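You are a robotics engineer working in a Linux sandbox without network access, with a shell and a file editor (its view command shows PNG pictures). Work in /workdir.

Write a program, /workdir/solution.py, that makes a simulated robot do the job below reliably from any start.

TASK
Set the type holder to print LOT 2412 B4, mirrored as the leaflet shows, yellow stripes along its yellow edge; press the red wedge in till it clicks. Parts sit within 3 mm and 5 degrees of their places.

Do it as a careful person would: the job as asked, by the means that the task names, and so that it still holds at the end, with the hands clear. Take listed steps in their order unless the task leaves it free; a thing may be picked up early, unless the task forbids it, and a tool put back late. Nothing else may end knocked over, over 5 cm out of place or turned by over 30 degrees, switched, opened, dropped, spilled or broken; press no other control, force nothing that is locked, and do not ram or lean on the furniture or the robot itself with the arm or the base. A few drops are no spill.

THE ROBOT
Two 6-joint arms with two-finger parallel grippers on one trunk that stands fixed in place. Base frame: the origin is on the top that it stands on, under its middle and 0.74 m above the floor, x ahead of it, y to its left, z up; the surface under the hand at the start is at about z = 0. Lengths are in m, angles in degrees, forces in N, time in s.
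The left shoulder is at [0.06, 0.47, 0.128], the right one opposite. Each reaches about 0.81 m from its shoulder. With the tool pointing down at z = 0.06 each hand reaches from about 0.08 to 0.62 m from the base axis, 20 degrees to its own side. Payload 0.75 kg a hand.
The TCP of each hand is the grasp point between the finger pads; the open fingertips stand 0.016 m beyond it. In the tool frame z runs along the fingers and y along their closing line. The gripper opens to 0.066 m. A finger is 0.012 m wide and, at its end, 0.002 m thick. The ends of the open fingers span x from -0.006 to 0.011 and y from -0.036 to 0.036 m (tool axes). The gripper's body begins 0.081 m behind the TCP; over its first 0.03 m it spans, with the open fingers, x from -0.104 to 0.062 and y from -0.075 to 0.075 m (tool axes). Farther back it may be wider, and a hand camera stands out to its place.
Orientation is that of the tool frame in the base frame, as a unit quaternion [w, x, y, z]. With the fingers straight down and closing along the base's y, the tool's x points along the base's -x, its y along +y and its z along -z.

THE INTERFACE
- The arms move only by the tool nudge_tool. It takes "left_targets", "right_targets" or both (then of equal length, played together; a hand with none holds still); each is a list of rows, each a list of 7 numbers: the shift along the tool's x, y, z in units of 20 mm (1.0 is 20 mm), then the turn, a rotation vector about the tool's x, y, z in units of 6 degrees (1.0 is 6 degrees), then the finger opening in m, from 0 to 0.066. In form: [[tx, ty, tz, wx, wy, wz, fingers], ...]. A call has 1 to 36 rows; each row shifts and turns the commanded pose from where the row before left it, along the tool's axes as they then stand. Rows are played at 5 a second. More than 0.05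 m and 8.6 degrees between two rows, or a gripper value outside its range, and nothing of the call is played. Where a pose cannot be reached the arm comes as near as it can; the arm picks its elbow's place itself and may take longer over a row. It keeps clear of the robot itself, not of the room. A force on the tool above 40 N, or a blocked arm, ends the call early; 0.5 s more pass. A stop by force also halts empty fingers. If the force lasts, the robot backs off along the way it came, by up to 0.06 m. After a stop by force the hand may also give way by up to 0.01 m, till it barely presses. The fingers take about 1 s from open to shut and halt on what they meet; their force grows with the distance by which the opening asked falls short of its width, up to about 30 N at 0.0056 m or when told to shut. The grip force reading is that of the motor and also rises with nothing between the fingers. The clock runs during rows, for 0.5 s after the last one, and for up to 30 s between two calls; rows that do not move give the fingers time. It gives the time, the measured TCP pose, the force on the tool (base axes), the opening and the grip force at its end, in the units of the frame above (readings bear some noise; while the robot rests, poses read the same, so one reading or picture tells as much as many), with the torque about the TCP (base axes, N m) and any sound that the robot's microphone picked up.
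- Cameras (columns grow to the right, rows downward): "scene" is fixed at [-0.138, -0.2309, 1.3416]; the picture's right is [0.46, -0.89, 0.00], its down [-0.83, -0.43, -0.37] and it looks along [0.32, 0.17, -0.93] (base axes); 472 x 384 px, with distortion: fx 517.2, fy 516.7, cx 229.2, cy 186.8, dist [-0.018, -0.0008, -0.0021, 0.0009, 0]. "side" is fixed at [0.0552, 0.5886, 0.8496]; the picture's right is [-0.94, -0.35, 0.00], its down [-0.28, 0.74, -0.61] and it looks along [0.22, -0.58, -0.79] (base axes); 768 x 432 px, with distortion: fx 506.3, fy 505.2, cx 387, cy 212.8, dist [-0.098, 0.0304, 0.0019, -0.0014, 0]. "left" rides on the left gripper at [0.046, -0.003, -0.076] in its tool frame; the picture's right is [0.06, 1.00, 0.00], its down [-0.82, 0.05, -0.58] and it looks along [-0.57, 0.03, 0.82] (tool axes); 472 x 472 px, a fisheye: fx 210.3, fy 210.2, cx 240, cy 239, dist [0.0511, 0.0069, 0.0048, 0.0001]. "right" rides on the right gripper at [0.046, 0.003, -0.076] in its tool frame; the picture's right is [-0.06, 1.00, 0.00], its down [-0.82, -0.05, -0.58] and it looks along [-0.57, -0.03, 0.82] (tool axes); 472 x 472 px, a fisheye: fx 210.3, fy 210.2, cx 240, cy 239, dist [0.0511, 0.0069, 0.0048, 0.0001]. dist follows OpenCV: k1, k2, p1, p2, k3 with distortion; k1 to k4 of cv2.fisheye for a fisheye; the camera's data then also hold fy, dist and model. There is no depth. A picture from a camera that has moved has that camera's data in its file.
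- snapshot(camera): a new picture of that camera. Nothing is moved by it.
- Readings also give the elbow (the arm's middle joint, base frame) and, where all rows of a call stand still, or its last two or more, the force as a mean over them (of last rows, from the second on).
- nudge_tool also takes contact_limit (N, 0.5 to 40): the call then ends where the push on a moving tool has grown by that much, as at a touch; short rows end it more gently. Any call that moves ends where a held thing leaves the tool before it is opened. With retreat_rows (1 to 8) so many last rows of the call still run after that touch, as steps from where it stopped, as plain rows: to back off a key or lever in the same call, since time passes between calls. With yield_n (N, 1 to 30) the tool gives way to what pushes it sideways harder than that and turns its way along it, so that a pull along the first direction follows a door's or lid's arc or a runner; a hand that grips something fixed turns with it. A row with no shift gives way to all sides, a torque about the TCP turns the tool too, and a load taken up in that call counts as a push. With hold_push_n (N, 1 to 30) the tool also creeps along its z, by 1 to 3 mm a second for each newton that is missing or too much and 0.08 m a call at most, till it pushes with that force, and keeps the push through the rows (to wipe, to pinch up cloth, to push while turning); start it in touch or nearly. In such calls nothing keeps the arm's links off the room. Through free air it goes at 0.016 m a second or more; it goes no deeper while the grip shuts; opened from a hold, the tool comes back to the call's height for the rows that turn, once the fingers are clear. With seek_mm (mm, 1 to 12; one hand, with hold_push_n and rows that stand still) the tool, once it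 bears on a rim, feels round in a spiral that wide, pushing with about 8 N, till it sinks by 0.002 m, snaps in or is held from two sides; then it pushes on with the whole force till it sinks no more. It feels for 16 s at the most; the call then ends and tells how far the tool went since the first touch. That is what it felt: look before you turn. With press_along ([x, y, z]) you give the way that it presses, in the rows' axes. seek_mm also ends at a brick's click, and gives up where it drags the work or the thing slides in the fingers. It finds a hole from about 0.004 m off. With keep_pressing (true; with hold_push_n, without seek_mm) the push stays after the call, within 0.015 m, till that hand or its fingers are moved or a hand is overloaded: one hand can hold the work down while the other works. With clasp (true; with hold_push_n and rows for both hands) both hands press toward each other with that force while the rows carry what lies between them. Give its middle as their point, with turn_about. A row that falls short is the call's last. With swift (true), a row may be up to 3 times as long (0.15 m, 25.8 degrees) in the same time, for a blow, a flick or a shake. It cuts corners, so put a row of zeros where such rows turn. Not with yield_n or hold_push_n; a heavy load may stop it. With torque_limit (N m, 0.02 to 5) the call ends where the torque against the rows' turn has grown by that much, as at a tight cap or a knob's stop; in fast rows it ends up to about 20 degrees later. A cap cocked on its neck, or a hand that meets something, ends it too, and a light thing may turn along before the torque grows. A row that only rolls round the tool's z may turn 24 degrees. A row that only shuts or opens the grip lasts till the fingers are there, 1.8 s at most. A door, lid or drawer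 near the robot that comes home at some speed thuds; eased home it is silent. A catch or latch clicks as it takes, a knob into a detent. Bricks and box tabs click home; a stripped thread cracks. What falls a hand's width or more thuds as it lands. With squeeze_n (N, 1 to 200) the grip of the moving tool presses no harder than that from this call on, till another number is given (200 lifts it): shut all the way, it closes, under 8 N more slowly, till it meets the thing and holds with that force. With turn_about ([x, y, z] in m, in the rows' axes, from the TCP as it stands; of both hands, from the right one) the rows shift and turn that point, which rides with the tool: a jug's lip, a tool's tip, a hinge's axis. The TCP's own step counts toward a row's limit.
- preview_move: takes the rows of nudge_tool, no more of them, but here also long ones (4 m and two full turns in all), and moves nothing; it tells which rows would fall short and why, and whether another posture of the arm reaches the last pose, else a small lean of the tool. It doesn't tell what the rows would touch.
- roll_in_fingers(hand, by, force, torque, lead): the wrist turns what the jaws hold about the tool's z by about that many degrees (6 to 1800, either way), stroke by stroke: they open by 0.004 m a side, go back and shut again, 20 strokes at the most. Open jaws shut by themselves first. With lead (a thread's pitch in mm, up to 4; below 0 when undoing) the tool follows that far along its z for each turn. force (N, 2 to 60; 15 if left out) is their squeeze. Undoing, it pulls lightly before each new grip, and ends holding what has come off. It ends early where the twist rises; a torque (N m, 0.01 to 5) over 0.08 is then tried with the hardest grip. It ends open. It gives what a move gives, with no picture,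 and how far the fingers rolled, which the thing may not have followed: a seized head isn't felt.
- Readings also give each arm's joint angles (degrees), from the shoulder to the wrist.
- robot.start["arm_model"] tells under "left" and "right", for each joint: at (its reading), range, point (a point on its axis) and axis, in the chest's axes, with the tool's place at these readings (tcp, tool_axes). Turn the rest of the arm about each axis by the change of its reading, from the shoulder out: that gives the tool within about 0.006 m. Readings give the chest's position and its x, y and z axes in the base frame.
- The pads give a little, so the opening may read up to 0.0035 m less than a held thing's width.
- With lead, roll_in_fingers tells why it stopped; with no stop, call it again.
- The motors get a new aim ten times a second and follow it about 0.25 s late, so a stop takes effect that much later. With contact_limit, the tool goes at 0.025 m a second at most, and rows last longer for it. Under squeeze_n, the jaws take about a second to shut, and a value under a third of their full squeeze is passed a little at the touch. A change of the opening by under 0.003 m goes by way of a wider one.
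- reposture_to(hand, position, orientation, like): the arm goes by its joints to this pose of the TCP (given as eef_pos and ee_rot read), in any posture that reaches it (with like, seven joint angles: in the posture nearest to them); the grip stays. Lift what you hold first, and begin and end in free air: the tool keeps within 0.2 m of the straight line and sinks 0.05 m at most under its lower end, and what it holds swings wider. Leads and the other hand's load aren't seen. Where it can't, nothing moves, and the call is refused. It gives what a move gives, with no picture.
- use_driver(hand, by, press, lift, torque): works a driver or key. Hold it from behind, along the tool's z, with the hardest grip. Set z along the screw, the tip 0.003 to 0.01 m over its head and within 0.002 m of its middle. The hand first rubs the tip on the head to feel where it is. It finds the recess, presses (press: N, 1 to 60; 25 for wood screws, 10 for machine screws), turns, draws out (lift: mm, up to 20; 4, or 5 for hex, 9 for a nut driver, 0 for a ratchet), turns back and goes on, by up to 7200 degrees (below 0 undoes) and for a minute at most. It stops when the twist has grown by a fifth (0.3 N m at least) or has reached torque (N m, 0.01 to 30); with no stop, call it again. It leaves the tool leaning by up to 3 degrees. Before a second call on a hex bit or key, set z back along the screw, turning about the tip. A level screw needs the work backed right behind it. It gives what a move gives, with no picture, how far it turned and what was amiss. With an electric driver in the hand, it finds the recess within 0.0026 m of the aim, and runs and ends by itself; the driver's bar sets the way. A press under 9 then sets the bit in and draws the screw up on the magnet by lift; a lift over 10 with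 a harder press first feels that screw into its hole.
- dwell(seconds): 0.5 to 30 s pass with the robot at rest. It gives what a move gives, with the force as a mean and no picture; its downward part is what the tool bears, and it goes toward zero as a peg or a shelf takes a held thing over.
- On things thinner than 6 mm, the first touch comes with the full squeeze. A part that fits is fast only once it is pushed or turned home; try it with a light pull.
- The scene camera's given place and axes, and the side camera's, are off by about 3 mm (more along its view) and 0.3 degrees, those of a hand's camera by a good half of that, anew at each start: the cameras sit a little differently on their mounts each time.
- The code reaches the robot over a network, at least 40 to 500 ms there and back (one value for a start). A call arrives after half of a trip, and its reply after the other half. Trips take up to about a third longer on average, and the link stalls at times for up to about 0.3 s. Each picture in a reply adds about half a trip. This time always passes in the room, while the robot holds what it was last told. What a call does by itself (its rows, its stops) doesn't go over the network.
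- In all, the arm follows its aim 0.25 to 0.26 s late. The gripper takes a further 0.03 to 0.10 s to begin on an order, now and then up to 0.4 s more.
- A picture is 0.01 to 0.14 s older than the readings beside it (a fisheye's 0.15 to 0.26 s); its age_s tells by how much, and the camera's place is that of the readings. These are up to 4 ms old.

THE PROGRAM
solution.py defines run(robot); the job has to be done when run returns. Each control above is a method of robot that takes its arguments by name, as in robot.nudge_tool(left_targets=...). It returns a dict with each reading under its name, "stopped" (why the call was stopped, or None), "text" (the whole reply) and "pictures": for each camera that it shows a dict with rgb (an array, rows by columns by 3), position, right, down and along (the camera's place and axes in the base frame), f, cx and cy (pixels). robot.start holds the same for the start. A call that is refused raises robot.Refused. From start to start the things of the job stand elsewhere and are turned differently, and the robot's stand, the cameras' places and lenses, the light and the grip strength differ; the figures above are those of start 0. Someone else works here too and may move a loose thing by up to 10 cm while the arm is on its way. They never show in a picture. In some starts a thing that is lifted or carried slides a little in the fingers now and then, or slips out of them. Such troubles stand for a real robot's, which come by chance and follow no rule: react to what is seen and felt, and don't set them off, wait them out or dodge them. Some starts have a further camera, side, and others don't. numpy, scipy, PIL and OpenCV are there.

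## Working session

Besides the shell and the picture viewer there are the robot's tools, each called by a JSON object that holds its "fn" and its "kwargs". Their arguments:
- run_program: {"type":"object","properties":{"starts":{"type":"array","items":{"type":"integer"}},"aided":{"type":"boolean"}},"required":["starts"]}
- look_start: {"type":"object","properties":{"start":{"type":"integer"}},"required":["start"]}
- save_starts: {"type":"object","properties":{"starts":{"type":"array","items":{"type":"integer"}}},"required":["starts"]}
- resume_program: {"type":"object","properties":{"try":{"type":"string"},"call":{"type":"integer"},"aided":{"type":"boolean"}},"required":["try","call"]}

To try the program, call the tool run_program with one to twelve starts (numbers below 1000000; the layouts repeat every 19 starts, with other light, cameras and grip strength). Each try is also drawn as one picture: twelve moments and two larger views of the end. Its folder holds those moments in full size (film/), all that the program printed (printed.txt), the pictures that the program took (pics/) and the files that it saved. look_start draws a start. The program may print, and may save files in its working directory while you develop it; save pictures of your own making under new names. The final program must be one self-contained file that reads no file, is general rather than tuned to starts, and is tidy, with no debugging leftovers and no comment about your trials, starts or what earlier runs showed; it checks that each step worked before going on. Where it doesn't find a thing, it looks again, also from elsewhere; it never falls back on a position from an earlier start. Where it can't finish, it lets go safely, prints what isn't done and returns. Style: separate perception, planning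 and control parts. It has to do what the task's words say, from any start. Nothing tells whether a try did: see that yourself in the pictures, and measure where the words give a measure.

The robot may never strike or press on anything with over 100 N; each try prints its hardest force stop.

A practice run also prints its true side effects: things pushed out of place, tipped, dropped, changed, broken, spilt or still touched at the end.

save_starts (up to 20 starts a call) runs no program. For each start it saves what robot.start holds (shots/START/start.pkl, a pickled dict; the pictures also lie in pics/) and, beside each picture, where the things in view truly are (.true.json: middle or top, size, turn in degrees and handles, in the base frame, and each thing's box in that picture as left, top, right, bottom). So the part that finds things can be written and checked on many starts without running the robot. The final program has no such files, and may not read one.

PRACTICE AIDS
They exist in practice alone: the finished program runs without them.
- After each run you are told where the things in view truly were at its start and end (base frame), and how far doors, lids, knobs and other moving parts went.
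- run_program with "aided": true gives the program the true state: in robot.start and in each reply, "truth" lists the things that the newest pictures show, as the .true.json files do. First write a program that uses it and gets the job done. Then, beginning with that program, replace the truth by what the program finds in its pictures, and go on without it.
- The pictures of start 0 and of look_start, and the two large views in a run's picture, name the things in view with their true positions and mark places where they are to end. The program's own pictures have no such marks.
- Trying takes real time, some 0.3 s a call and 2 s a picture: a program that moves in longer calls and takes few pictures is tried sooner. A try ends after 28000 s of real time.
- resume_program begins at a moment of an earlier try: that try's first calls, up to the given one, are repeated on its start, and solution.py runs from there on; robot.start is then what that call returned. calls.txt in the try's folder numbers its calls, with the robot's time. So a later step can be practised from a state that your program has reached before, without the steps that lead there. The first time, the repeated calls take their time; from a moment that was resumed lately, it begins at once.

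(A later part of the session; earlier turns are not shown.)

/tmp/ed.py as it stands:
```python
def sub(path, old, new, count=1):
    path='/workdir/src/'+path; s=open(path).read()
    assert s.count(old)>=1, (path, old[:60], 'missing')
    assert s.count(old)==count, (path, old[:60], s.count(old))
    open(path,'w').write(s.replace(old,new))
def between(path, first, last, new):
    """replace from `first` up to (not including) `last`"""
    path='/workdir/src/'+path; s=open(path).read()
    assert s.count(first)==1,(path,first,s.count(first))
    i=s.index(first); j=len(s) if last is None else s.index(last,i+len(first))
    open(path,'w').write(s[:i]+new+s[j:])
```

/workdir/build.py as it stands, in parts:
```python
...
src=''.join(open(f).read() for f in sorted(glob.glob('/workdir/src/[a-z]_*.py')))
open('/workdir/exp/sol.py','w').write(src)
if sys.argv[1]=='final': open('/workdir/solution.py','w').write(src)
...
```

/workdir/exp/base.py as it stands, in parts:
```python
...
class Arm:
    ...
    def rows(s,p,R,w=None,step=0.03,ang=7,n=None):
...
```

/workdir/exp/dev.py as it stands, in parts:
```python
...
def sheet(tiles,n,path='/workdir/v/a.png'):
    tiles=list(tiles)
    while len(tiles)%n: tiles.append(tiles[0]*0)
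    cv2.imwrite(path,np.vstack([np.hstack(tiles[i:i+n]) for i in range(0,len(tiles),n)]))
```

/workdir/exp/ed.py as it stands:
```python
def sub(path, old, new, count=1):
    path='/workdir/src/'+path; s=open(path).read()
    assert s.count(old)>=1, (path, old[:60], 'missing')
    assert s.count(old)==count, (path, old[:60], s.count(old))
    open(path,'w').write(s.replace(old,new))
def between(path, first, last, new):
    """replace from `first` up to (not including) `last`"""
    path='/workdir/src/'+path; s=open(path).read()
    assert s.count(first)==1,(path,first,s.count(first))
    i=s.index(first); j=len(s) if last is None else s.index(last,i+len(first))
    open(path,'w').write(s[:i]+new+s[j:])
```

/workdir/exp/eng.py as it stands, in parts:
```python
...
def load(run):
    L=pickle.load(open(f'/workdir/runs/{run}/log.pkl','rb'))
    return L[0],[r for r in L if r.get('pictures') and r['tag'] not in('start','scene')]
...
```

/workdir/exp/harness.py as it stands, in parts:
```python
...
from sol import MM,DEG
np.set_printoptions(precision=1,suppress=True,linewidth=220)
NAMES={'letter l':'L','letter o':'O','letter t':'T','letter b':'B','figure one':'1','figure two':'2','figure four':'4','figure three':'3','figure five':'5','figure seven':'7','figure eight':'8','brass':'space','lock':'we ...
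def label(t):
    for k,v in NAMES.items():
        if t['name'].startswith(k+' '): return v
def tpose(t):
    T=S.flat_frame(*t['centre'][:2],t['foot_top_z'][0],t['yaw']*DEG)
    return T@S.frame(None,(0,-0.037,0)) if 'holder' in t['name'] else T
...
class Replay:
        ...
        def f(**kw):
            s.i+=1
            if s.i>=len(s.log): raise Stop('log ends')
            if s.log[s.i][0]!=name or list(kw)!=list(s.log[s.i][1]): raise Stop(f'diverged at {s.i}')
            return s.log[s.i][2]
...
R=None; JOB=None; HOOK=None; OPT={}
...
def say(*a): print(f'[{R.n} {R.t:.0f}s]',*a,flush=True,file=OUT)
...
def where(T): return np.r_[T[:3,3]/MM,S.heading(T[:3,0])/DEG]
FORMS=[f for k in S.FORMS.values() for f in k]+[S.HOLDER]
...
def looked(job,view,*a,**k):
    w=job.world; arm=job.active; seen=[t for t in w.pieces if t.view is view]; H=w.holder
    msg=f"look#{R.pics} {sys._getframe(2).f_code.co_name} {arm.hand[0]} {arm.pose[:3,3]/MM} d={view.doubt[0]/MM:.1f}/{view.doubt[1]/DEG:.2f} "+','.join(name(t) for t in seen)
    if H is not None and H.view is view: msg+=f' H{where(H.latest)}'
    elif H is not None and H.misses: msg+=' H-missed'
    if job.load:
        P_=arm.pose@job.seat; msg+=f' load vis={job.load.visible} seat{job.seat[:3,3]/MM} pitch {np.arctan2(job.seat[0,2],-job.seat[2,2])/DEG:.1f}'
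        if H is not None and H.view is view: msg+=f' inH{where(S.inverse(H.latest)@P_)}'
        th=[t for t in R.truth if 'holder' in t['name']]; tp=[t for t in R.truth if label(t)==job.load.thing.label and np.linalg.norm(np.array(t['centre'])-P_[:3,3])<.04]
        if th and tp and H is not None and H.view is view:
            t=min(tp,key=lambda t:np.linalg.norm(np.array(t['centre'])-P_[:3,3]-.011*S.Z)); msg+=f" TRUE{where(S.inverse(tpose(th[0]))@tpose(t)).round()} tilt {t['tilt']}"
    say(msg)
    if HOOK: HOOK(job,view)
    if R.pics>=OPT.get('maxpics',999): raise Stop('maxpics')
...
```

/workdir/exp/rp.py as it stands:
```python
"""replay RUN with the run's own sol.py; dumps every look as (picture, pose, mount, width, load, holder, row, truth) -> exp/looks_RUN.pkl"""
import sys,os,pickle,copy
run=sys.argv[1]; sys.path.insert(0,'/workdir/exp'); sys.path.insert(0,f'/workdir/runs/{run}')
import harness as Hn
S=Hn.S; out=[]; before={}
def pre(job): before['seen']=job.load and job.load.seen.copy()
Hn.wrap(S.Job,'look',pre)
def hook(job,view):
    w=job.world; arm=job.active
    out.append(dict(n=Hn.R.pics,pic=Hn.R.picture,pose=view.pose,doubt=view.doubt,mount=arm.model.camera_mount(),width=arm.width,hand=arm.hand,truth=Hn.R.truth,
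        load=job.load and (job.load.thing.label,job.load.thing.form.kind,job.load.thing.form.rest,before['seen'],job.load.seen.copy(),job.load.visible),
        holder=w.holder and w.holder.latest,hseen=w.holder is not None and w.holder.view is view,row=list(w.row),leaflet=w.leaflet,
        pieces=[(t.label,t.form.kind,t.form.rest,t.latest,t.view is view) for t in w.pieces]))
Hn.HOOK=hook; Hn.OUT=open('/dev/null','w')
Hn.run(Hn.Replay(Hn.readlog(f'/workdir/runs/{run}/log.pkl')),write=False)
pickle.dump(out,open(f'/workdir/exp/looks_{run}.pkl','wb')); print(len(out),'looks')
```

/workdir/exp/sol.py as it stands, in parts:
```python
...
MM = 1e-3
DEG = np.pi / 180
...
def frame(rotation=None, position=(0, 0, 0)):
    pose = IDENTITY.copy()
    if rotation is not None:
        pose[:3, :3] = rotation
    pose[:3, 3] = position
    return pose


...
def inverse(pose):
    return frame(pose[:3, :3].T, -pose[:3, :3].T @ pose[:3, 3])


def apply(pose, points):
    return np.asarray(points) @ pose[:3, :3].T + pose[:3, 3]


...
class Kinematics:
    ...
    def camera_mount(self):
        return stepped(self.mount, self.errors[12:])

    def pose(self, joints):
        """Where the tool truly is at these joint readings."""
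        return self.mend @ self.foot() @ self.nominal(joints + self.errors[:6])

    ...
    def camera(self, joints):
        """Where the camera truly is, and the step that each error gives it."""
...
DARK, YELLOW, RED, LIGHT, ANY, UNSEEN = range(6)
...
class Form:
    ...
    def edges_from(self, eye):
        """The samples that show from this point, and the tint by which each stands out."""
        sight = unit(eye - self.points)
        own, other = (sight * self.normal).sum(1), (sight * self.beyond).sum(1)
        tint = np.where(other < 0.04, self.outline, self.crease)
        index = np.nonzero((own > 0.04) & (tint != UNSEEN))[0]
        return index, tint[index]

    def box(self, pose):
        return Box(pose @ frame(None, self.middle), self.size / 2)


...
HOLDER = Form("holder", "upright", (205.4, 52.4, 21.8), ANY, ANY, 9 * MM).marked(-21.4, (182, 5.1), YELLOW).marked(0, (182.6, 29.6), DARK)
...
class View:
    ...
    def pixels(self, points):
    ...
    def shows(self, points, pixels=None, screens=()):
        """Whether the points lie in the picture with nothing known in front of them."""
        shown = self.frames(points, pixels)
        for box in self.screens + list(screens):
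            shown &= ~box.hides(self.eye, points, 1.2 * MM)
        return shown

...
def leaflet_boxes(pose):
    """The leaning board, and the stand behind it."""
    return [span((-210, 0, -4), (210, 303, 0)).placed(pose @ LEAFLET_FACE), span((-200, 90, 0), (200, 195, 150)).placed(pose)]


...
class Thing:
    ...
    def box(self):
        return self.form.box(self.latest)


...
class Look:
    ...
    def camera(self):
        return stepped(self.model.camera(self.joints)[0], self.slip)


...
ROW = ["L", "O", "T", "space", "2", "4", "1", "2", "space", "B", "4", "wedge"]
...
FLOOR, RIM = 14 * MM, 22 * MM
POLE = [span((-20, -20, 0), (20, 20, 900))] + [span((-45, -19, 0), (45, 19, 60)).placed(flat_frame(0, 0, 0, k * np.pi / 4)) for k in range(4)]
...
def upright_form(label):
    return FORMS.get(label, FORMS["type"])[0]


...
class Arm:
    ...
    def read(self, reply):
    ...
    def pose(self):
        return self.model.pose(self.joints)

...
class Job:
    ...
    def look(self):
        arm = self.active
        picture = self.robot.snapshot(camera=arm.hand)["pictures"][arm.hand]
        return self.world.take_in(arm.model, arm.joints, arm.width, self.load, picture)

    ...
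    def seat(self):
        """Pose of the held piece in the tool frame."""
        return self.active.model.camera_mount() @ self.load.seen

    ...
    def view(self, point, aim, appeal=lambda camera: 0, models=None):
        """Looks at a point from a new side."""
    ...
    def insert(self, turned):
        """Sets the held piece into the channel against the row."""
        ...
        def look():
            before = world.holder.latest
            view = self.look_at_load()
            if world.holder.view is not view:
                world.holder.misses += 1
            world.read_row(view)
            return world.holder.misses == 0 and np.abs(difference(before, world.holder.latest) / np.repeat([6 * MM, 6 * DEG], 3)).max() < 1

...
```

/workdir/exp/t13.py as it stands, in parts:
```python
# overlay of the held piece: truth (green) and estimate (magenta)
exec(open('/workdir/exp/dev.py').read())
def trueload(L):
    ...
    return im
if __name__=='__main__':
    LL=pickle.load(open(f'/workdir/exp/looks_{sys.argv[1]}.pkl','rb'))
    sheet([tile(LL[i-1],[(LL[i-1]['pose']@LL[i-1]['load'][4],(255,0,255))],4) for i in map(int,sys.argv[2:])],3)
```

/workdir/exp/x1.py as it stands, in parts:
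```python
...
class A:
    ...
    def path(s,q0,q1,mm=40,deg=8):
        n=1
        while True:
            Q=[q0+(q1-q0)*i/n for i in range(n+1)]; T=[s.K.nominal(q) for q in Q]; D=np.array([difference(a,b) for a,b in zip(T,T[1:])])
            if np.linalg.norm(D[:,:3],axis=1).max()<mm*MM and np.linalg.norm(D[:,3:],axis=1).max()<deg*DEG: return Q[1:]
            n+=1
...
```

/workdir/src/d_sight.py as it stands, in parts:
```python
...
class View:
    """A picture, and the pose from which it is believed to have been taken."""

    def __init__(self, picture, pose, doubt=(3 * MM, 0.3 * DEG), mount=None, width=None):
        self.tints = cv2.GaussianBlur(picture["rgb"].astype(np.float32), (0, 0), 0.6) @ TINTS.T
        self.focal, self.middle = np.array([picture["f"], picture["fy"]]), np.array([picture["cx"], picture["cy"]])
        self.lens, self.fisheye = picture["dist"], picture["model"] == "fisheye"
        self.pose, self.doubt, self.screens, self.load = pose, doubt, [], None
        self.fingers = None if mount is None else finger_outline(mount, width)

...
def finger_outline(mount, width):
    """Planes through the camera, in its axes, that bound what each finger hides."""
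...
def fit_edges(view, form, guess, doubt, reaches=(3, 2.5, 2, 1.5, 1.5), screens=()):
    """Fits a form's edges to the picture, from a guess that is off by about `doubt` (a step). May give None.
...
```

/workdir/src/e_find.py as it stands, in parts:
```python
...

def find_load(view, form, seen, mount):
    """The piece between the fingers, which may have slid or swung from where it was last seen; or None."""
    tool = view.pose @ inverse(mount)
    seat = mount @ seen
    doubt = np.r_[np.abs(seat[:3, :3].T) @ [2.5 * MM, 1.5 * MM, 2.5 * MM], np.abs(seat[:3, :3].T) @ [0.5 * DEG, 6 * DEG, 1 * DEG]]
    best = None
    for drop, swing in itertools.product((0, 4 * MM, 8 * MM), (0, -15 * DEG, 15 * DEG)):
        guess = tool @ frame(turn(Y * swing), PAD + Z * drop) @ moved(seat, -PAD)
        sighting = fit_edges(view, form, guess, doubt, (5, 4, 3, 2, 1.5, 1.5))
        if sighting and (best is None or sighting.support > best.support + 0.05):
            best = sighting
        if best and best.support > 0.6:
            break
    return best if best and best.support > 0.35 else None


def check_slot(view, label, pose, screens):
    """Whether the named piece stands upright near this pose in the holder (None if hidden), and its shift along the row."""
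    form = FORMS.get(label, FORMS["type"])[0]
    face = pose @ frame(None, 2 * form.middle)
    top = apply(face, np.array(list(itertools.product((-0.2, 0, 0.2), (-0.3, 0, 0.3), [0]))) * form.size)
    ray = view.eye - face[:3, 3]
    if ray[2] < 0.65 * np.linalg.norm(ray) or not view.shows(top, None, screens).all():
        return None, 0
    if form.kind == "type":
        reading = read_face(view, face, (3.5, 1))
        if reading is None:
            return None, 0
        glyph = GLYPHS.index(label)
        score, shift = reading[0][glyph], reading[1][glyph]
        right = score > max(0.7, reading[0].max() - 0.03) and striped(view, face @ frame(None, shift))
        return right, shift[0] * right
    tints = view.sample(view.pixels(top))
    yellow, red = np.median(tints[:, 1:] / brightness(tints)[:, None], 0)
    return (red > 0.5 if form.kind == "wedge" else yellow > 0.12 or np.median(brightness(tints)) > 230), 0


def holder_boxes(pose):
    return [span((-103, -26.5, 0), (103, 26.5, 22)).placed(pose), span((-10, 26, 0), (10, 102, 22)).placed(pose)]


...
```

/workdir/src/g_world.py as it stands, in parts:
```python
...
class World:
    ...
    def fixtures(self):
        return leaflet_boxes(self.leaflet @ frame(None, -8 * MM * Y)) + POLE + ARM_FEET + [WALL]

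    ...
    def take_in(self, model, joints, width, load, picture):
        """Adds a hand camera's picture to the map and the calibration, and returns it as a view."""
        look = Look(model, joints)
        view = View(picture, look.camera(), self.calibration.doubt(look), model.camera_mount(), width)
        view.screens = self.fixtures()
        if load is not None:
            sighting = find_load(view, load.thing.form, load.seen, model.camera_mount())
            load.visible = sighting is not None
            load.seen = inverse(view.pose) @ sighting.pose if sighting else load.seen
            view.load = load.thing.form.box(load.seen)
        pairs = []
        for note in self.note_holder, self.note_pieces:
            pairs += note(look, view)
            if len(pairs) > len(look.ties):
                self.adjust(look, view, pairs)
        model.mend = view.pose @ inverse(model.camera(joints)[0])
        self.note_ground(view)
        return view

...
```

```bash
cd /workdir && cat > /tmp/e2.py <<'EOF'
import sys; sys.path.insert(0,'/workdir/exp')
from ed import *
between('e_find.py','def find_load(','def check_slot','''def find_load(view, form, seen, mount, screens):
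    """The piece between the fingers, which may have slid or swung from where it was last seen; or None."""
    axes = np.abs((mount @ seen)[:3, :3].T)
    doubt = np.r_[axes @ [0.4, 1, 0.2] * MM, axes @ [0.3, 0.7, 0.5] * DEG]
    return fit_edges(view, form, view.pose @ seen, doubt, (3, 2, 1.5), screens)


''')
between('g_world.py','        view = View(picture, look.camera()','        pairs = []','''        view = View(picture, look.camera(), self.calibration.doubt(look))
        if load is not None:
            sighting = find_load(view, load.thing.form, load.seen, model.camera_mount(), self.holder_boxes()[:1])
            load.visible = sighting is not None
            load.seen = inverse(view.pose) @ sighting.pose if sighting else load.seen
            view.load = load.thing.form.box(load.seen)
        view.screens, view.fingers = self.fixtures(), finger_outline(model.camera_mount(), width)
''')
sub('d_sight.py','doubt=(3 * MM, 0.3 * DEG), mount=None, width=None):','doubt=(3 * MM, 0.3 * DEG), mount=None, width=None):')
EOF
python3 /tmp/e2.py && python3 - <<'EOF'
s=open('/workdir/exp/harness.py').read()
i=s.index("        P_=arm.pose@job.seat"); j=s.index("    say(msg)")
s=s[:i]+'''        P_=arm.pose@job.seat; msg+=f' load{"" if job.load.visible else " UNSEEN"} seat{job.seat[:3,3]/MM} p{np.arctan2(job.seat[0,2],-job.seat[2,2])/DEG:.0f}'
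        if H is not None and H.view is view: msg+=f' inH{where(S.inverse(H.latest)@P_)}'
        th=[t for t in R.truth if 'holder' in t['name']]; tp=[t for t in R.truth if label(t)==job.load.thing.label and np.linalg.norm(np.array(t['centre'])-P_[:3,3])<.05]
        if th and tp and H is not None and H.view is view:
            t=min(tp,key=lambda t:np.linalg.norm(np.array(t['centre'])-P_[:3,3]-.011*S.Z)); f=job.load.thing.form
            e=(S.apply(S.inverse(H.latest)@P_,f.middle+(.8*MM if f.kind=='type' else .2*MM)*S.Z)-S.apply(S.inverse(tpose(th[0])),t['centre']))/MM; tilt=np.arccos(P_[2,2])/DEG
            msg+=f" err{e} tilt {tilt:.0f}/{t['tilt']}"+(' SLIDE' if np.abs(e).max()>3.2 or abs(tilt-t['tilt'])>5 else '')
'''+s[j:]
s=s.replace("""msg=f"look#{R.pics} {sys._getframe(2).f_code.co_name} {arm.hand[0]} {arm.pose[:3,3]/MM} d=""","""msg=f"look#{R.pics} {sys._getframe(2).f_code.co_name[:6]} {arm.hand[0]} {(arm.pose[:3,3]/MM).round().astype(int)} d=""")
s=s.replace("np.set_printoptions(precision=1,suppress=True,linewidth=220)","np.set_printoptions(precision=1,suppress=True,linewidth=220,formatter={'float':'{:.1f}'.format,'int':str})")
open('/workdir/exp/harness.py','w').write(s)
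EOF
python3 build.py dev maxpics=170 maxset=4
```

```text
1990 lines
```

{"fn": "run_program", "kwargs": {"starts": [0,1,3,5], "aided": true}}

```text
start 0: the program ran to its end; ended at 797 s after 368 calls; force stops 0; side effects: none; picture: runs/011_start0/film.png
truly, at the start (base frame, m): type holder middle [0.285, -0.04, 0.011], turned -90.0 degrees; letter l type middle [0.034, -0.108, 0.011], turned 39.0 degrees; letter o type middle [0.032, 0.159, 0.011], turned 46.0 degrees; letter t type middle [0.493, 0.275, 0.011], turned -134.0 degrees; brass space middle [0.107, 0.139, 0.009], turned 82.0 degrees; figure two type middle [0.335, -0.19, 0.011], turned -111.0 degrees; figure four type middle [0.182, -0.097, 0.011], turned 58.0 degrees; figure one type middle [0.426, 0.372, 0.011], turned -110.0 degrees; figure two type middle [0.162, 0.0, 0.011], turned 155.0 degrees; brass space middle [0.445, 0.22, 0.009], turned 109.0 degrees; letter b type middle [0.143, 0.08, 0.011], turned -50.0 degrees; figure four type middle [0.378, 0.021, 0.011], turned 142.0 degrees; lock wedge middle [0.3, -0.325, 0.018], turned -104.0 degrees; figure seven type middle [0.293, 0.195, 0.016], turned -90.0 degrees; type case middle [0.262, 0.215, 0.005], turned -90.0 degrees; figure eight type middle [0.231, 0.155, 0.016], turned -90.0 degrees
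truly, at the end (base frame, m): type holder middle [0.284, -0.04, 0.011], turned -90.0 degrees; letter l type middle [0.247, -0.123, 0.025], turned -90.0 degrees; letter o type middle [0.247, -0.107, 0.025], turned -90.0 degrees; letter t type middle [0.247, -0.091, 0.025], turned -90.0 degrees; brass space middle [0.247, -0.004, 0.023], turned -90.0 degrees; figure two type middle [0.247, -0.065, 0.025], turned -90.0 degrees; figure four type middle [0.247, 0.025, 0.025], turned -90.0 degrees; figure one type middle [0.247, -0.033, 0.025], turned -90.0 degrees; figure two type middle [0.247, -0.017, 0.025], turned -90.0 degrees; brass space middle [0.247, -0.078, 0.023], turned 90.0 degrees; letter b type middle [0.247, 0.009, 0.025], turned -90.0 degrees; figure four type middle [0.247, -0.049, 0.025], turned -90.0 degrees; lock wedge middle [0.247, 0.043, 0.027], turned 90.0 degrees; figure five type middle [0.223, -0.357, 0.016], turned -85.0 degrees; type case middle [0.253, -0.335, 0.005], turned -85.0 degrees; figure three type middle [0.217, -0.277, 0.016], turned -85.0 degrees
[368] Done: the row is set and the wedge has clicked.
[368] end real 874s cpu 99s pics 100

start 1: the program ran to its end; ended at 987 s after 589 calls; force stops 0; side effects: none; picture: runs/011_start1/film.png
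truly, at the start (base frame, m): type holder middle [0.346, 0.077, 0.011], turned 98.0 degrees; letter l type middle [0.38, -0.178, 0.011], turned 156.0 degrees; letter o type middle [0.245, 0.494, 0.011], turned -166.0 degrees; letter t type middle [0.407, 0.384, 0.011], turned -139.0 degrees; brass space middle [0.208, 0.155, 0.009], turned -88.0 degrees; figure two type middle [0.128, -0.023, 0.011], turned -101.0 degrees; figure four type middle [0.338, -0.383, 0.011], turned 121.0 degrees; figure one type middle [0.05, 0.241, 0.011], turned 138.0 degrees; figure two type middle [0.011, -0.09, 0.011], turned -131.0 degrees; brass space middle [0.283, 0.244, 0.014], turned 70.0 degrees; letter b type middle [0.17, 0.047, 0.011], turned -13.0 degrees; figure four type middle [0.41, -0.07, 0.011], turned 73.0 degrees; lock wedge middle [0.046, -0.278, 0.013], turned 67.0 degrees; figure three type middle [0.231, -0.135, 0.016], turned -90.0 degrees; type case middle [0.262, -0.195, 0.005], turned -90.0 degrees; figure five type middle [0.231, -0.215, 0.016], turned -90.0 degrees
truly, at the end (base frame, m): type holder middle [0.346, 0.077, 0.011], turned 99.0 degrees; letter l type middle [0.371, 0.164, 0.025], turned 99.0 degrees; letter o type middle [0.373, 0.148, 0.025], turned 99.0 degrees; letter t type middle [0.376, 0.132, 0.025], turned 99.0 degrees; brass space middle [0.378, 0.119, 0.023], turned -81.0 degrees; figure two type middle [0.381, 0.095, 0.025], turned 100.0 degrees; figure four type middle [0.338, -0.383, 0.011], turned 121.0 degrees; figure one type middle [0.385, 0.072, 0.025], turned 99.0 degrees; figure two type middle [0.387, 0.056, 0.025], turned 98.0 degrees; brass space middle [0.389, 0.043, 0.023], turned -82.0 degrees; letter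 b type middle [0.17, 0.047, 0.011], turned -13.0 degrees; figure four type middle [0.392, 0.025, 0.022], turned -175.0 degrees; lock wedge middle [0.046, -0.278, 0.013], turned 67.0 degrees; figure three type middle [0.231, -0.135, 0.016], turned -90.0 degrees; figure eight type middle [0.239, 0.25, 0.016], turned -93.0 degrees; type case middle [0.262, -0.195, 0.005], turned -90.0 degrees
[318] Trying again: the piece does not go into the holder
[588] Trying again: the fingers do not get round the piece
[589] Trying again: no free way there
[589] Trying again: no free way there
[589] STOP maxset
[589] end real 1229s cpu 135s pics 140

start 3: the program ran to its end; ended at 705 s after 374 calls; force stops 0; side effects: none; picture: runs/011_start3/film.png
truly, at the start (base frame, m): type holder middle [0.377, 0.019, 0.011], turned 90.0 degrees; letter l type middle [0.171, -0.05, 0.011], turned 171.0 degrees; letter o type middle [0.276, 0.051, 0.011], turned 99.0 degrees; letter t type middle [0.481, 0.269, 0.011], turned 136.0 degrees; brass space middle [0.441, 0.375, 0.009], turned -110.0 degrees; figure two type middle [0.48, -0.092, 0.011], turned 113.0 degrees; figure four type middle [0.433, -0.359, 0.011], turned 87.0 degrees; figure one type middle [0.377, 0.451, 0.011], turned 43.0 degrees; figure two type middle [0.299, -0.442, 0.011], turned 115.0 degrees; brass space middle [0.218, 0.084, 0.009], turned 176.0 degrees; letter b type middle [0.107, 0.302, 0.011], turned -66.0 degrees; figure four type middle [0.169, -0.125, 0.011], turned 37.0 degrees; lock wedge middle [0.433, -0.313, 0.013], turned 179.0 degrees; figure three type middle [0.281, -0.185, 0.016], turned -90.0 degrees; type case middle [0.312, -0.245, 0.005], turned -90.0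 degrees; figure five type middle [0.281, -0.265, 0.016], turned -90.0 degrees
truly, at the end (base frame, m): type holder middle [0.377, 0.019, 0.011], turned 90.0 degrees; letter l type middle [0.414, 0.101, 0.025], turned 90.0 degrees; letter o type middle [0.414, 0.085, 0.025], turned 90.0 degrees; letter t type middle [0.414, 0.069, 0.025], turned 90.0 degrees; brass space middle [0.414, 0.056, 0.023], turned -90.0 degrees; figure two type middle [0.414, 0.043, 0.025], turned 91.0 degrees; figure four type middle [0.415, -0.048, 0.025], turned 90.0 degrees; figure one type middle [0.414, 0.011, 0.025], turned 91.0 degrees; figure two type middle [0.415, -0.005, 0.025], turned 92.0 degrees; brass space middle [0.414, -0.019, 0.023], turned -90.0 degrees; letter b type middle [0.415, -0.032, 0.025], turned 90.0 degrees; figure four type middle [0.415, 0.027, 0.025], turned 91.0 degrees; lock wedge middle [0.415, -0.064, 0.027], turned -90.0 degrees; figure five type middle [0.281, -0.265, 0.016], turned -90.0 degrees; type case middle [0.312, 0.265, 0.005], turned -90.0 degrees; figure seven type middle [0.343, 0.245, 0.016], turned -90.0 degrees
[374] Done: the row is set and the wedge has clicked.
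[374] end real 808s cpu 95s pics 103

start 5: the program ran to its end; ended at 997 s after 514 calls; force stops 0; side effects: none; picture: runs/011_start5/film.png
truly, at the start (base frame, m): type holder middle [0.33, 0.008, 0.011], turned -177.0 degrees; letter l type middle [0.087, -0.114, 0.011], turned -138.0 degrees; letter o type middle [0.305, 0.104, 0.011], turned 82.0 degrees; letter t type middle [0.201, 0.315, 0.008], turned 38.0 degrees; brass space middle [0.107, 0.212, 0.009], turned 60.0 degrees; figure two type middle [0.397, -0.277, 0.016], turned 179.0 degrees; figure four type middle [0.386, -0.437, 0.011], turned 166.0 degrees; figure one type middle [0.447, 0.223, 0.011], turned -39.0 degrees; figure two type middle [0.323, -0.358, 0.011], turned -133.0 degrees; brass space middle [0.196, 0.105, 0.009], turned 21.0 degrees; letter b type middle [0.134, 0.06, 0.011], turned 12.0 degrees; figure four type middle [0.401, -0.361, 0.011], turned 145.0 degrees; lock wedge middle [0.134, -0.306, 0.013], turned -175.0 degrees; figure five type middle [0.327, -0.224, 0.016], turned -93.0 degrees; type case middle [0.359, -0.205, 0.005], turned -93.0 degrees; figure three type middle [0.331, -0.144, 0.016], turned -93.0 degrees
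truly, at the end (base frame, m): type holder middle [0.33, 0.008, 0.011], turned -177.0 degrees; letter l type middle [0.245, 0.041, 0.025], turned -177.0 degrees; letter o type middle [0.261, 0.042, 0.025], turned -177.0 degrees; letter t type middle [0.277, 0.043, 0.025], turned -177.0 degrees; brass space middle [0.29, 0.043, 0.023], turned -177.0 degrees; figure two type middle [0.351, 0.046, 0.025], turned -176.0 degrees; figure four type middle [0.394, 0.048, 0.025], turned -177.0 degrees; figure one type middle [0.335, 0.045, 0.025], turned -177.0 degrees; figure two type middle [0.303, 0.044, 0.025], turned -177.0 degrees; brass space middle [0.365, 0.047, 0.023], turned -175.0 degrees; letter b type middle [0.378, 0.047, 0.025], turned -176.0 degrees; figure four type middle [0.319, 0.045, 0.025], turned -177.0 degrees; lock wedge middle [0.41, 0.049, 0.027], turned 3.0 degrees; type case middle [0.312, 0.265, 0.005], turned -90.0 degrees; figure seven type middle [0.343, 0.245, 0.016], turned -90.0 degrees; figure five type middle [0.327, -0.224, 0.016], turned -93.0 degrees
[514] Done: the row is set and the wedge has clicked.
[514] end real 1118s cpu 154s pics 147
```

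View /workdir/runs/011_start0/film.png

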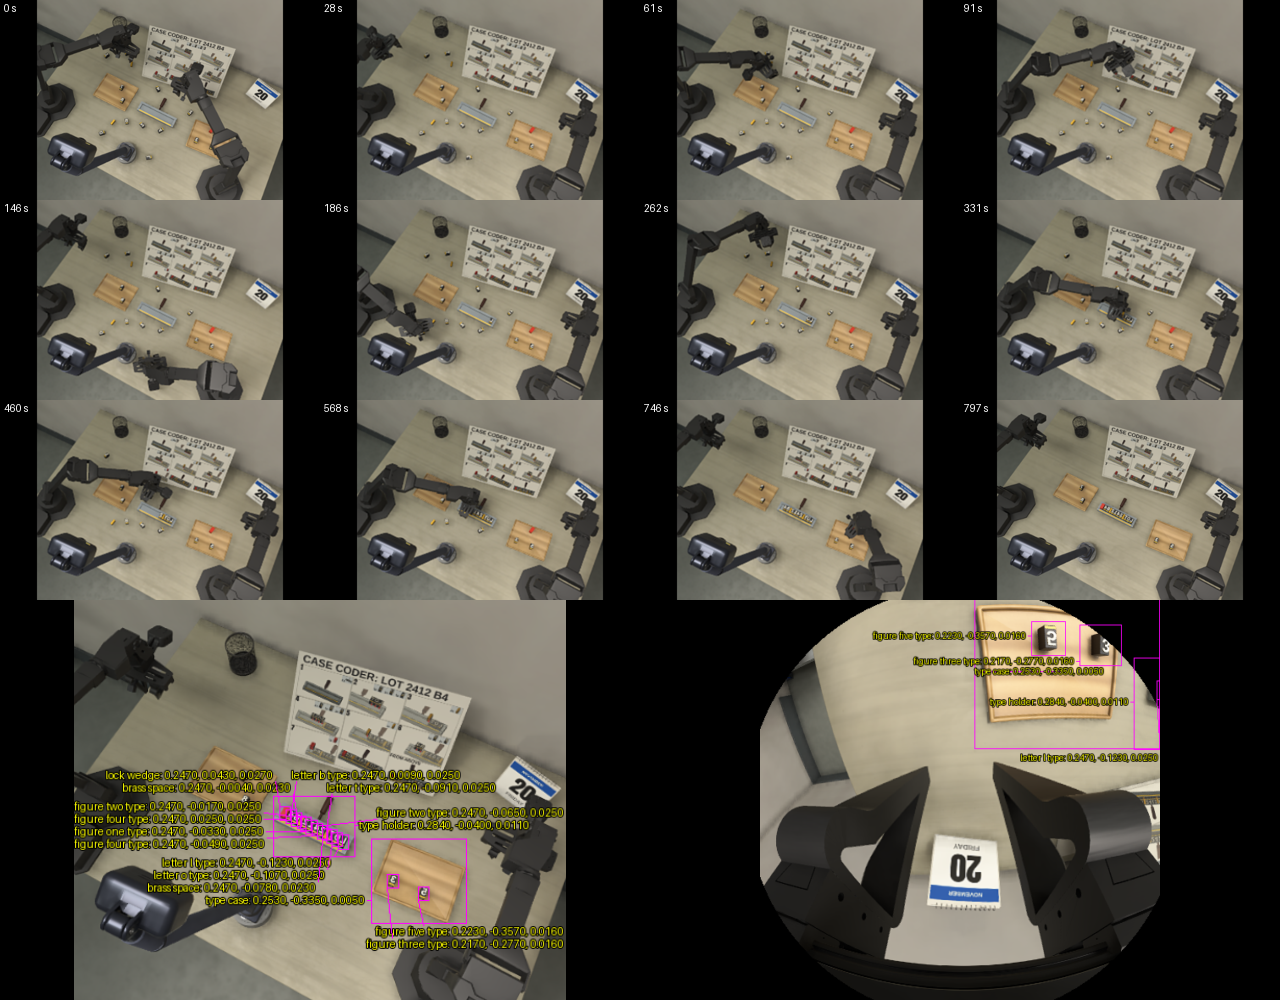

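```bash
cd /workdir && grep -v "glide" runs/011_start1/trace.txt | sed 's/ d=[0-9./]*//; s/H\[[^]]*\] load/load/' | awk '/== advance 3/{p=1} p' | grep -v "fingers\|forget\|as_pla" | cut -c1-170 | head -75
```

```text
[141 289s] == advance 3 [-1.0 -1.9 -2.3] real 308s cpu 52s
[141 289s] pick space [208.5 149.8 -0.5 90.9] left lean 0 open 42 cost 0.0 -> slot
[152 306s] look#50 look_a l [379 105 84] 4 load seat[5.3 0.4 25.8] p-0 inH[32.6 -0.3 58.3 -0.4] err[-0.6 -0.4 -2.6] tilt 0/1
[152 306s]    row +++ [-1.0 -1.4 -2.3]
[156 311s] look#51 look_a l [378 104 51] 4 load seat[5.2 0.4 25.9] p0 inH[31.7 1.2 25.4 0.1] err[-0.5 0.0 -1.5] tilt 1/0
[156 311s]    row +++ [-1.0 -1.4 -2.3]
[161 319s] look#52 look_a l [378 107 38] 4 load seat[5.2 0.4 25.9] p0 inH[35.3 0.2 12.0 -0.3] err[-0.9 0.6 -1.9] tilt 0/1
[161 319s]    row +++ [-1.0 -1.4 -1.8]
[164 322s] look#53 check_ l [379 110 82] 4 H[383.3 77.8 -0.0 98.4]
[164 322s]    row ++++ [-1.0 -1.4 -1.8 -2.7]
[164 322s] == advance 4 [-1.0 -1.4 -1.8 -2.7] real 347s cpu 57s
[164 322s] pick 2 [127.8 -27.7 -0.1 -101.5] left lean 0 open 42 cost 0.0 -> slot
[175 345s] look#56 look_a l [379 94 83] B,4 load seat[3.4 0.3 26.2] p0 inH[19.8 2.5 56.6 -0.3] err[-0.6 -0.5 -2.4] tilt 1/0
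[175 345s]    row ++++ [-1.0 -1.4 -1.8 -2.7]
[179 350s] look#57 look_a l [381 92 52] 4 load seat[3.4 0.2 26.2] p0 inH[17.9 0.2 25.9 -0.2] err[-0.1 0.0 -2.1] tilt 0/1
[179 350s]    row ++++ [-0.5 -1.4 -1.8 -2.7]
[184 356s] look#58 look_a l [380 95 40] 4 load seat[3.4 0.4 26.2] p1 inH[21.8 0.0 13.5 0.1] err[-0.2 0.5 -1.5] tilt 0/1
[184 356s]    row ++++ [-0.5 -1.4 -1.8 -2.7]
[187 360s] look#59 check_ l [382 95 86] B,4 H[383.2 77.8 -0.1 98.5]
[187 360s]    row +++++ [-1.0 -1.4 -1.8 -2.7 -2.7]
[187 360s] == advance 5 [-1.0 -1.4 -1.8 -2.7 -2.7] real 385s cpu 61s
[187 360s] pick 4 [409.3 -72.0 0.1 72.5] right lean 24 open 42 cost 3.3 -> slot
[199 382s] look#62 look_a r [388 70 85]  load seat[-3.1 0.1 25.5] p23 inH[-9.2 -3.7 60.0 -0.2] err[0.5 0.3 2.0] tilt 1/1
[199 382s]    row +++++ [-0.5 -1.9 -1.8 -2.7 -2.7]
[201 385s] look#63 look_a r [382 81 85]  load seat[-3.2 0.2 25.8] p23 inH[2.0 0.7 60.3 -0.1] err[-0.0 -0.6 2.3] tilt 0/1
[201 385s]    row +++++ [-0.5 -1.9 -1.8 -2.7 -2.7]
[205 390s] look#64 look_a r [386 84 63]  load seat[-3.1 0.1 26.0] p23 inH[5.8 -4.1 37.9 -0.4] err[0.2 0.2 1.9] tilt 2/1
[205 390s]    row +++++ [-0.5 -1.4 -1.8 -2.7 -2.7]
[210 399s] look#65 look_a r [384 81 42]  load seat[-3.3 0.1 26.1] p23 inH[2.4 -0.3 16.8 0.4] err[0.7 0.2 2.8] tilt 1/2
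[210 399s]    row +++++ [-0.5 -1.4 -1.8 -2.7 -2.7]
[213 403s] look#66 check_ r [376 74 76]  H[382.5 85.5 -0.1 98.5]
[213 403s]    row ++++++ [-0.5 -1.4 -1.8 -2.7 -2.7 -7.1]
[213 403s] == advance 6 [-0.5 -1.4 -1.8 -2.7 -2.7 -7.1] real 430s cpu 67s
[213 403s] pick 1 [50.0 235.1 0.7 138.1] left lean 0 open 42 cost 0.0 -> slot
[226 427s] look#69 look_a l [382 62 78] B load seat[4.7 0.3 26.3] p0 inH[-22.5 3.6 51.7 -0.8] err[-12.7 0.4 -0.3] tilt 1/1 SLIDE
[226 427s]    row ?XX+XX [-0.5 -1.4 -1.8 -2.7 -2.7 -7.1]
[230 433s] look#70 look_a l [386 67 61]  load seat[4.7 0.3 26.3] p0 inH[-19.3 -1.1 34.9 -0.0] err[-13.8 0.6 -1.1] tilt 1/1 SLIDE
[230 433s]    row ??X+XX [-0.5 -1.4 -1.8 -2.7 -2.7 -7.1]
[233 438s] look#71 look_a l [386 64 60]  load seat[4.7 0.3 26.3] p0 inH[-23.1 -1.6 33.8 -0.3] err[-14.4 -0.3 -2.2] tilt 2/5 SLIDE
[233 438s]    row ??X+XX [-0.5 -1.4 -1.8 -2.7 -2.7 -7.1]
[245 456s] look#72 look_a l [382 67 83] B load seat[4.4 0.3 26.2] p-0 inH[-18.5 2.6 57.3 -0.1] err[-14.8 -0.6 -3.7] tilt 1/17 SLIDE
[245 456s]    row ?XX+XX [-0.5 -1.4 -1.8 -2.7 -2.7 -7.1]
[249 462s] look#73 look_a l [386 66 59]  load seat[4.4 0.3 26.2] p-1 inH[-20.8 -1.8 32.7 0.1] err[-15.2 0.0 -4.3] tilt 1/16 SLIDE
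[249 462s]    row ??X+XX [-0.5 -1.4 -1.8 -2.7 -2.7 -7.1]
[252 467s] look#74 look_a l [386 64 58]  load seat[4.4 0.3 26.1] p-1 inH[-23.6 -1.7 32.3 0.1] err[-15.9 -0.3 -3.7] tilt 2/15 SLIDE
[252 467s]    row ??X+XX [-0.5 -1.4 -1.8 -2.7 -2.7 -7.1]
[264 483s] look#75 look_a l [384 68 85] B load seat[4.4 0.3 26.1] p-1 inH[-18.2 0.0 59.2 -0.2] err[-15.0 -0.1 -3.8] tilt 0/16 SLIDE
[264 483s]    row ?XX+XX [-0.5 -1.4 -1.8 -2.7 -2.7 -7.1]
[268 489s] look#76 look_a l [384 67 58]  load seat[4.3 0.2 26.0] p-1 inH[-20.1 -0.1 32.2 0.3] err[-15.8 -0.3 -3.8] tilt 1/15 SLIDE
[268 489s]    row ??X+XX [-0.5 -1.4 -1.8 -2.7 -2.7 -7.1]
[271 494s] look#77 look_a l [385 64 58]  load seat[4.4 0.1 26.0] p-1 inH[-23.3 -0.1 31.8 -0.3] err[-14.8 0.2 -4.2] tilt 2/15 SLIDE
[271 494s]    row ??X+XX [-0.5 -1.4 -1.8 -2.7 -2.7 -7.1]
[283 510s] look#78 look_a l [384 71 83] B load seat[4.5 0.3 25.9] p-1 inH[-15.1 0.2 57.6 -0.2] err[-15.1 -0.5 -3.4] tilt 0/16 SLIDE
[283 510s]    row ?XX+XX [-0.5 -1.4 -1.8 -2.7 -2.7 -7.1]
[287 516s] look#79 look_a l [385 63 57]  load seat[4.5 0.1 25.8] p-2 inH[-24.3 0.0 31.3 0.4] err[-14.9 0.1 -3.7] tilt 1/15 SLIDE
[287 516s]    row ??X+XX [-0.5 -1.4 -1.8 -2.7 -2.7 -7.1]
[290 522s] look#80 look_a l [384 66 58]  load seat[4.6 0.1 25.8] p-2 inH[-21.3 0.0 31.8 -0.1] err[-14.8 0.6 -3.2] tilt 1/15 SLIDE
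[290 522s]    row ??X+XX [-0.5 -1.4 -1.8 -2.7 -2.7 -7.1]
[302 538s] look#81 look_a l [387 73 77]  load seat[4.7 0.3 25.7] p-2 inH[-14.4 -3.1 51.7 0.5] err[-14.9 0.3 -4.3] tilt 1/17 SLIDE
[302 538s]    row ?XX+XX [-0.5 -1.4 -1.8 -2.7 -2.7 -7.1]
[306 544s] look#82 look_a l [384 66 57]  load seat[4.6 0.3 25.6] p-2 inH[-21.7 -0.1 31.0 0.0] err[-15.4 0.5 -4.0] tilt 1/15 SLIDE
[306 544s]    row ??X+XX [-0.5 -1.4 -1.8 -2.7 -2.7 -7.1]
[309 549s] look#83 look_a l [384 65 57]  load seat[4.7 0.2 25.5] p-2 inH[-22.4 0.1 31.2 -0.2] err[-14.8 0.6 -3.8] tilt 2/14 SLIDE
[309 549s]    row ??X+XX [-0.5 -1.4 -1.8 -2.7 -2.7 -7.1]
[318 564s] PRINT Trying again: the piece does not go into the holder
[320 568s] look#84 look_a l [297 2 78]  load seat[4.8 0.1 25.5] p-2
[326 577s] look#85 put_do l [298 1 95] B,space,1
[326 577s] == advance 6 [-0.5 -1.4 -1.8 -2.7 -2.7 -7.1] real 655s cpu 84s
[326 577s] pick 1 [308.7 1.5 0.5 0.9] left lean 0 open 42 cost 0.0 -> slot
[337 595s] look#88 look_a l [383 70 83] B load seat[2.8 0.2 26.4] p-0 inH[-17.9 0.9 56.4 -0.6] err[-13.9 -0.3 -2.6] tilt 0/0 SLIDE
[337 595s]    row ?XX+XX [-0.5 -1.4 -1.8 -2.7 -2.7 -7.1]
[341 601s] look#89 look_a l [384 67 57]  load seat[2.8 0.4 26.4] p-0 inH[-20.8 0.3 31.0 -0.6] err[-14.5 -0.2 -2.0] tilt 1/1 SLIDE
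[341 601s]    row ??X+XX [-0.5 -1.4 -1.8 -2.7 -2.7 -7.1]
[346 609s] look#90 look_a l [381 68 46]  load seat[2.9 0.5 26.3] p-0 inH[-19.8 2.3 19.3 -0.1] err[-14.8 0.0 -2.7] tilt 1/1 SLIDE
[346 609s]    row ??XXXX [-0.5 -1.4 -1.8 -2.7 -2.7 -7.1]
```

```bash
cd /workdir && (python3 exp/rp.py 011_start1 & python3 exp/rp.py 011_start5; wait) 2>&1 | tail -3; (python3 exp/rp.py 011_start0 & python3 exp/rp.py 011_start3; wait) 2>&1 | tail -1
cat > exp/ov.py <<'EOF'
# overlay of the believed holder and pieces: ov.py RUN looks...
exec(open('/workdir/exp/dev.py').read())
def mkview(L):
    view=View(L['pic'],L['pose'],L['doubt'],L['mount'],L['width']); view.screens=leaflet_boxes(L['leaflet'])+POLE
    if L['load']: view.load=formof(L['load'][1],L['load'][2]).box(L['load'][4])
    return view
def formof(kind,rest): return [f for f in FORMS[kind] if f.rest==rest][0]
def rowboxes(L): return lambda H:[upright_form(l).box(H@frame(None,(x,0,FLOOR))) for l,x in zip(ROW,L['row'])]
def over(L,items,k=1.4,rows=(0,400),text=''):
    view=mkview(L); im=cv2.resize(L['pic']['rgb'][rows[0]:rows[1],:,::-1],None,fx=k,fy=k,interpolation=cv2.INTER_CUBIC)
    for form,P,col,scr in items:
        i,_=form.edges_from(apply(inverse(P),view.eye)); X_=apply(P,form.points[i]); ok=view.shows(X_,None,scr); uv=(view.pixels(X_)[ok]-(0,rows[0])+.5)*k-.5
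        for u in uv: cv2.circle(im,tuple((u*8).astype(int)),8,col,-1,cv2.LINE_AA,3)
    cv2.putText(im,f"{L['n']}{L['hand'][0]} {text}",(3,20),0,.6,(0,255,0),2)
    return im
if __name__=='__main__':
    LL=pickle.load(open(f'/workdir/exp/looks_{sys.argv[1]}.pkl','rb')); T=[]
    for i in map(int,sys.argv[2:]):
        L=LL[i-1]; T.append(over(L,[(HOLDER,L['holder'],(255,0,255),rowboxes(L)(L['holder']))]+[(formof(k,r),P,(0,255,0) if s else (0,0,255),()) for l,k,r,P,s in L['pieces']]))
    sheet(T,2)
EOF
python3 exp/ov.py 011_start1 62 64 66 69; grep "look#6[0-9] " runs/011_start1/trace.txt | cut -c1-130
```

```text
[514] Done: the row is set and the wedge has clicked.
[514] end real 191s cpu 198s pics 147
147 looks
100 looks
[191 371s] look#60 as_pla r [406 -81 50] d=0.6/0.26 4 H[383.5 77.3 -0.1 98.5]
[195 376s] look#61 as_pla r [406 -73 26] d=0.6/0.24 4 H[383.6 76.9 -0.1 98.5]
[199 382s] look#62 look_a r [388 70 85] d=0.5/0.22  H[382.3 85.7 -0.1 98.5] load seat[-3.1 0.1 25.5] p23 inH[-9.2 -3.7 60.0 -0.2] 
[201 385s] look#63 look_a r [382 81 85] d=0.5/0.21  H[382.2 86.1 -0.1 98.5] load seat[-3.2 0.2 25.8] p23 inH[2.0 0.7 60.3 -0.1] er
[205 390s] look#64 look_a r [386 84 63] d=0.5/0.20  H[382.2 86.1 -0.1 98.6] load seat[-3.1 0.1 26.0] p23 inH[5.8 -4.1 37.9 -0.4] e
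[210 399s] look#65 look_a r [384 81 42] d=0.5/0.19  H[382.3 85.8 -0.1 98.5] load seat[-3.3 0.1 26.1] p23 inH[2.4 -0.3 16.8 0.4] er
[213 403s] look#66 check_ r [376 74 76] d=0.4/0.19  H[382.5 85.5 -0.1 98.5]
[218 415s] look#67 as_pla l [53 231 50] d=0.9/0.19 1
[222 420s] look#68 as_pla l [54 233 27] d=0.9/0.18 1
[226 427s] look#69 look_a l [382 62 78] d=0.4/0.15 B H[381.5 89.8 -0.1 98.5] load seat[4.7 0.3 26.3] p0 inH[-22.5 3.6 51.7 -0.8] e
```

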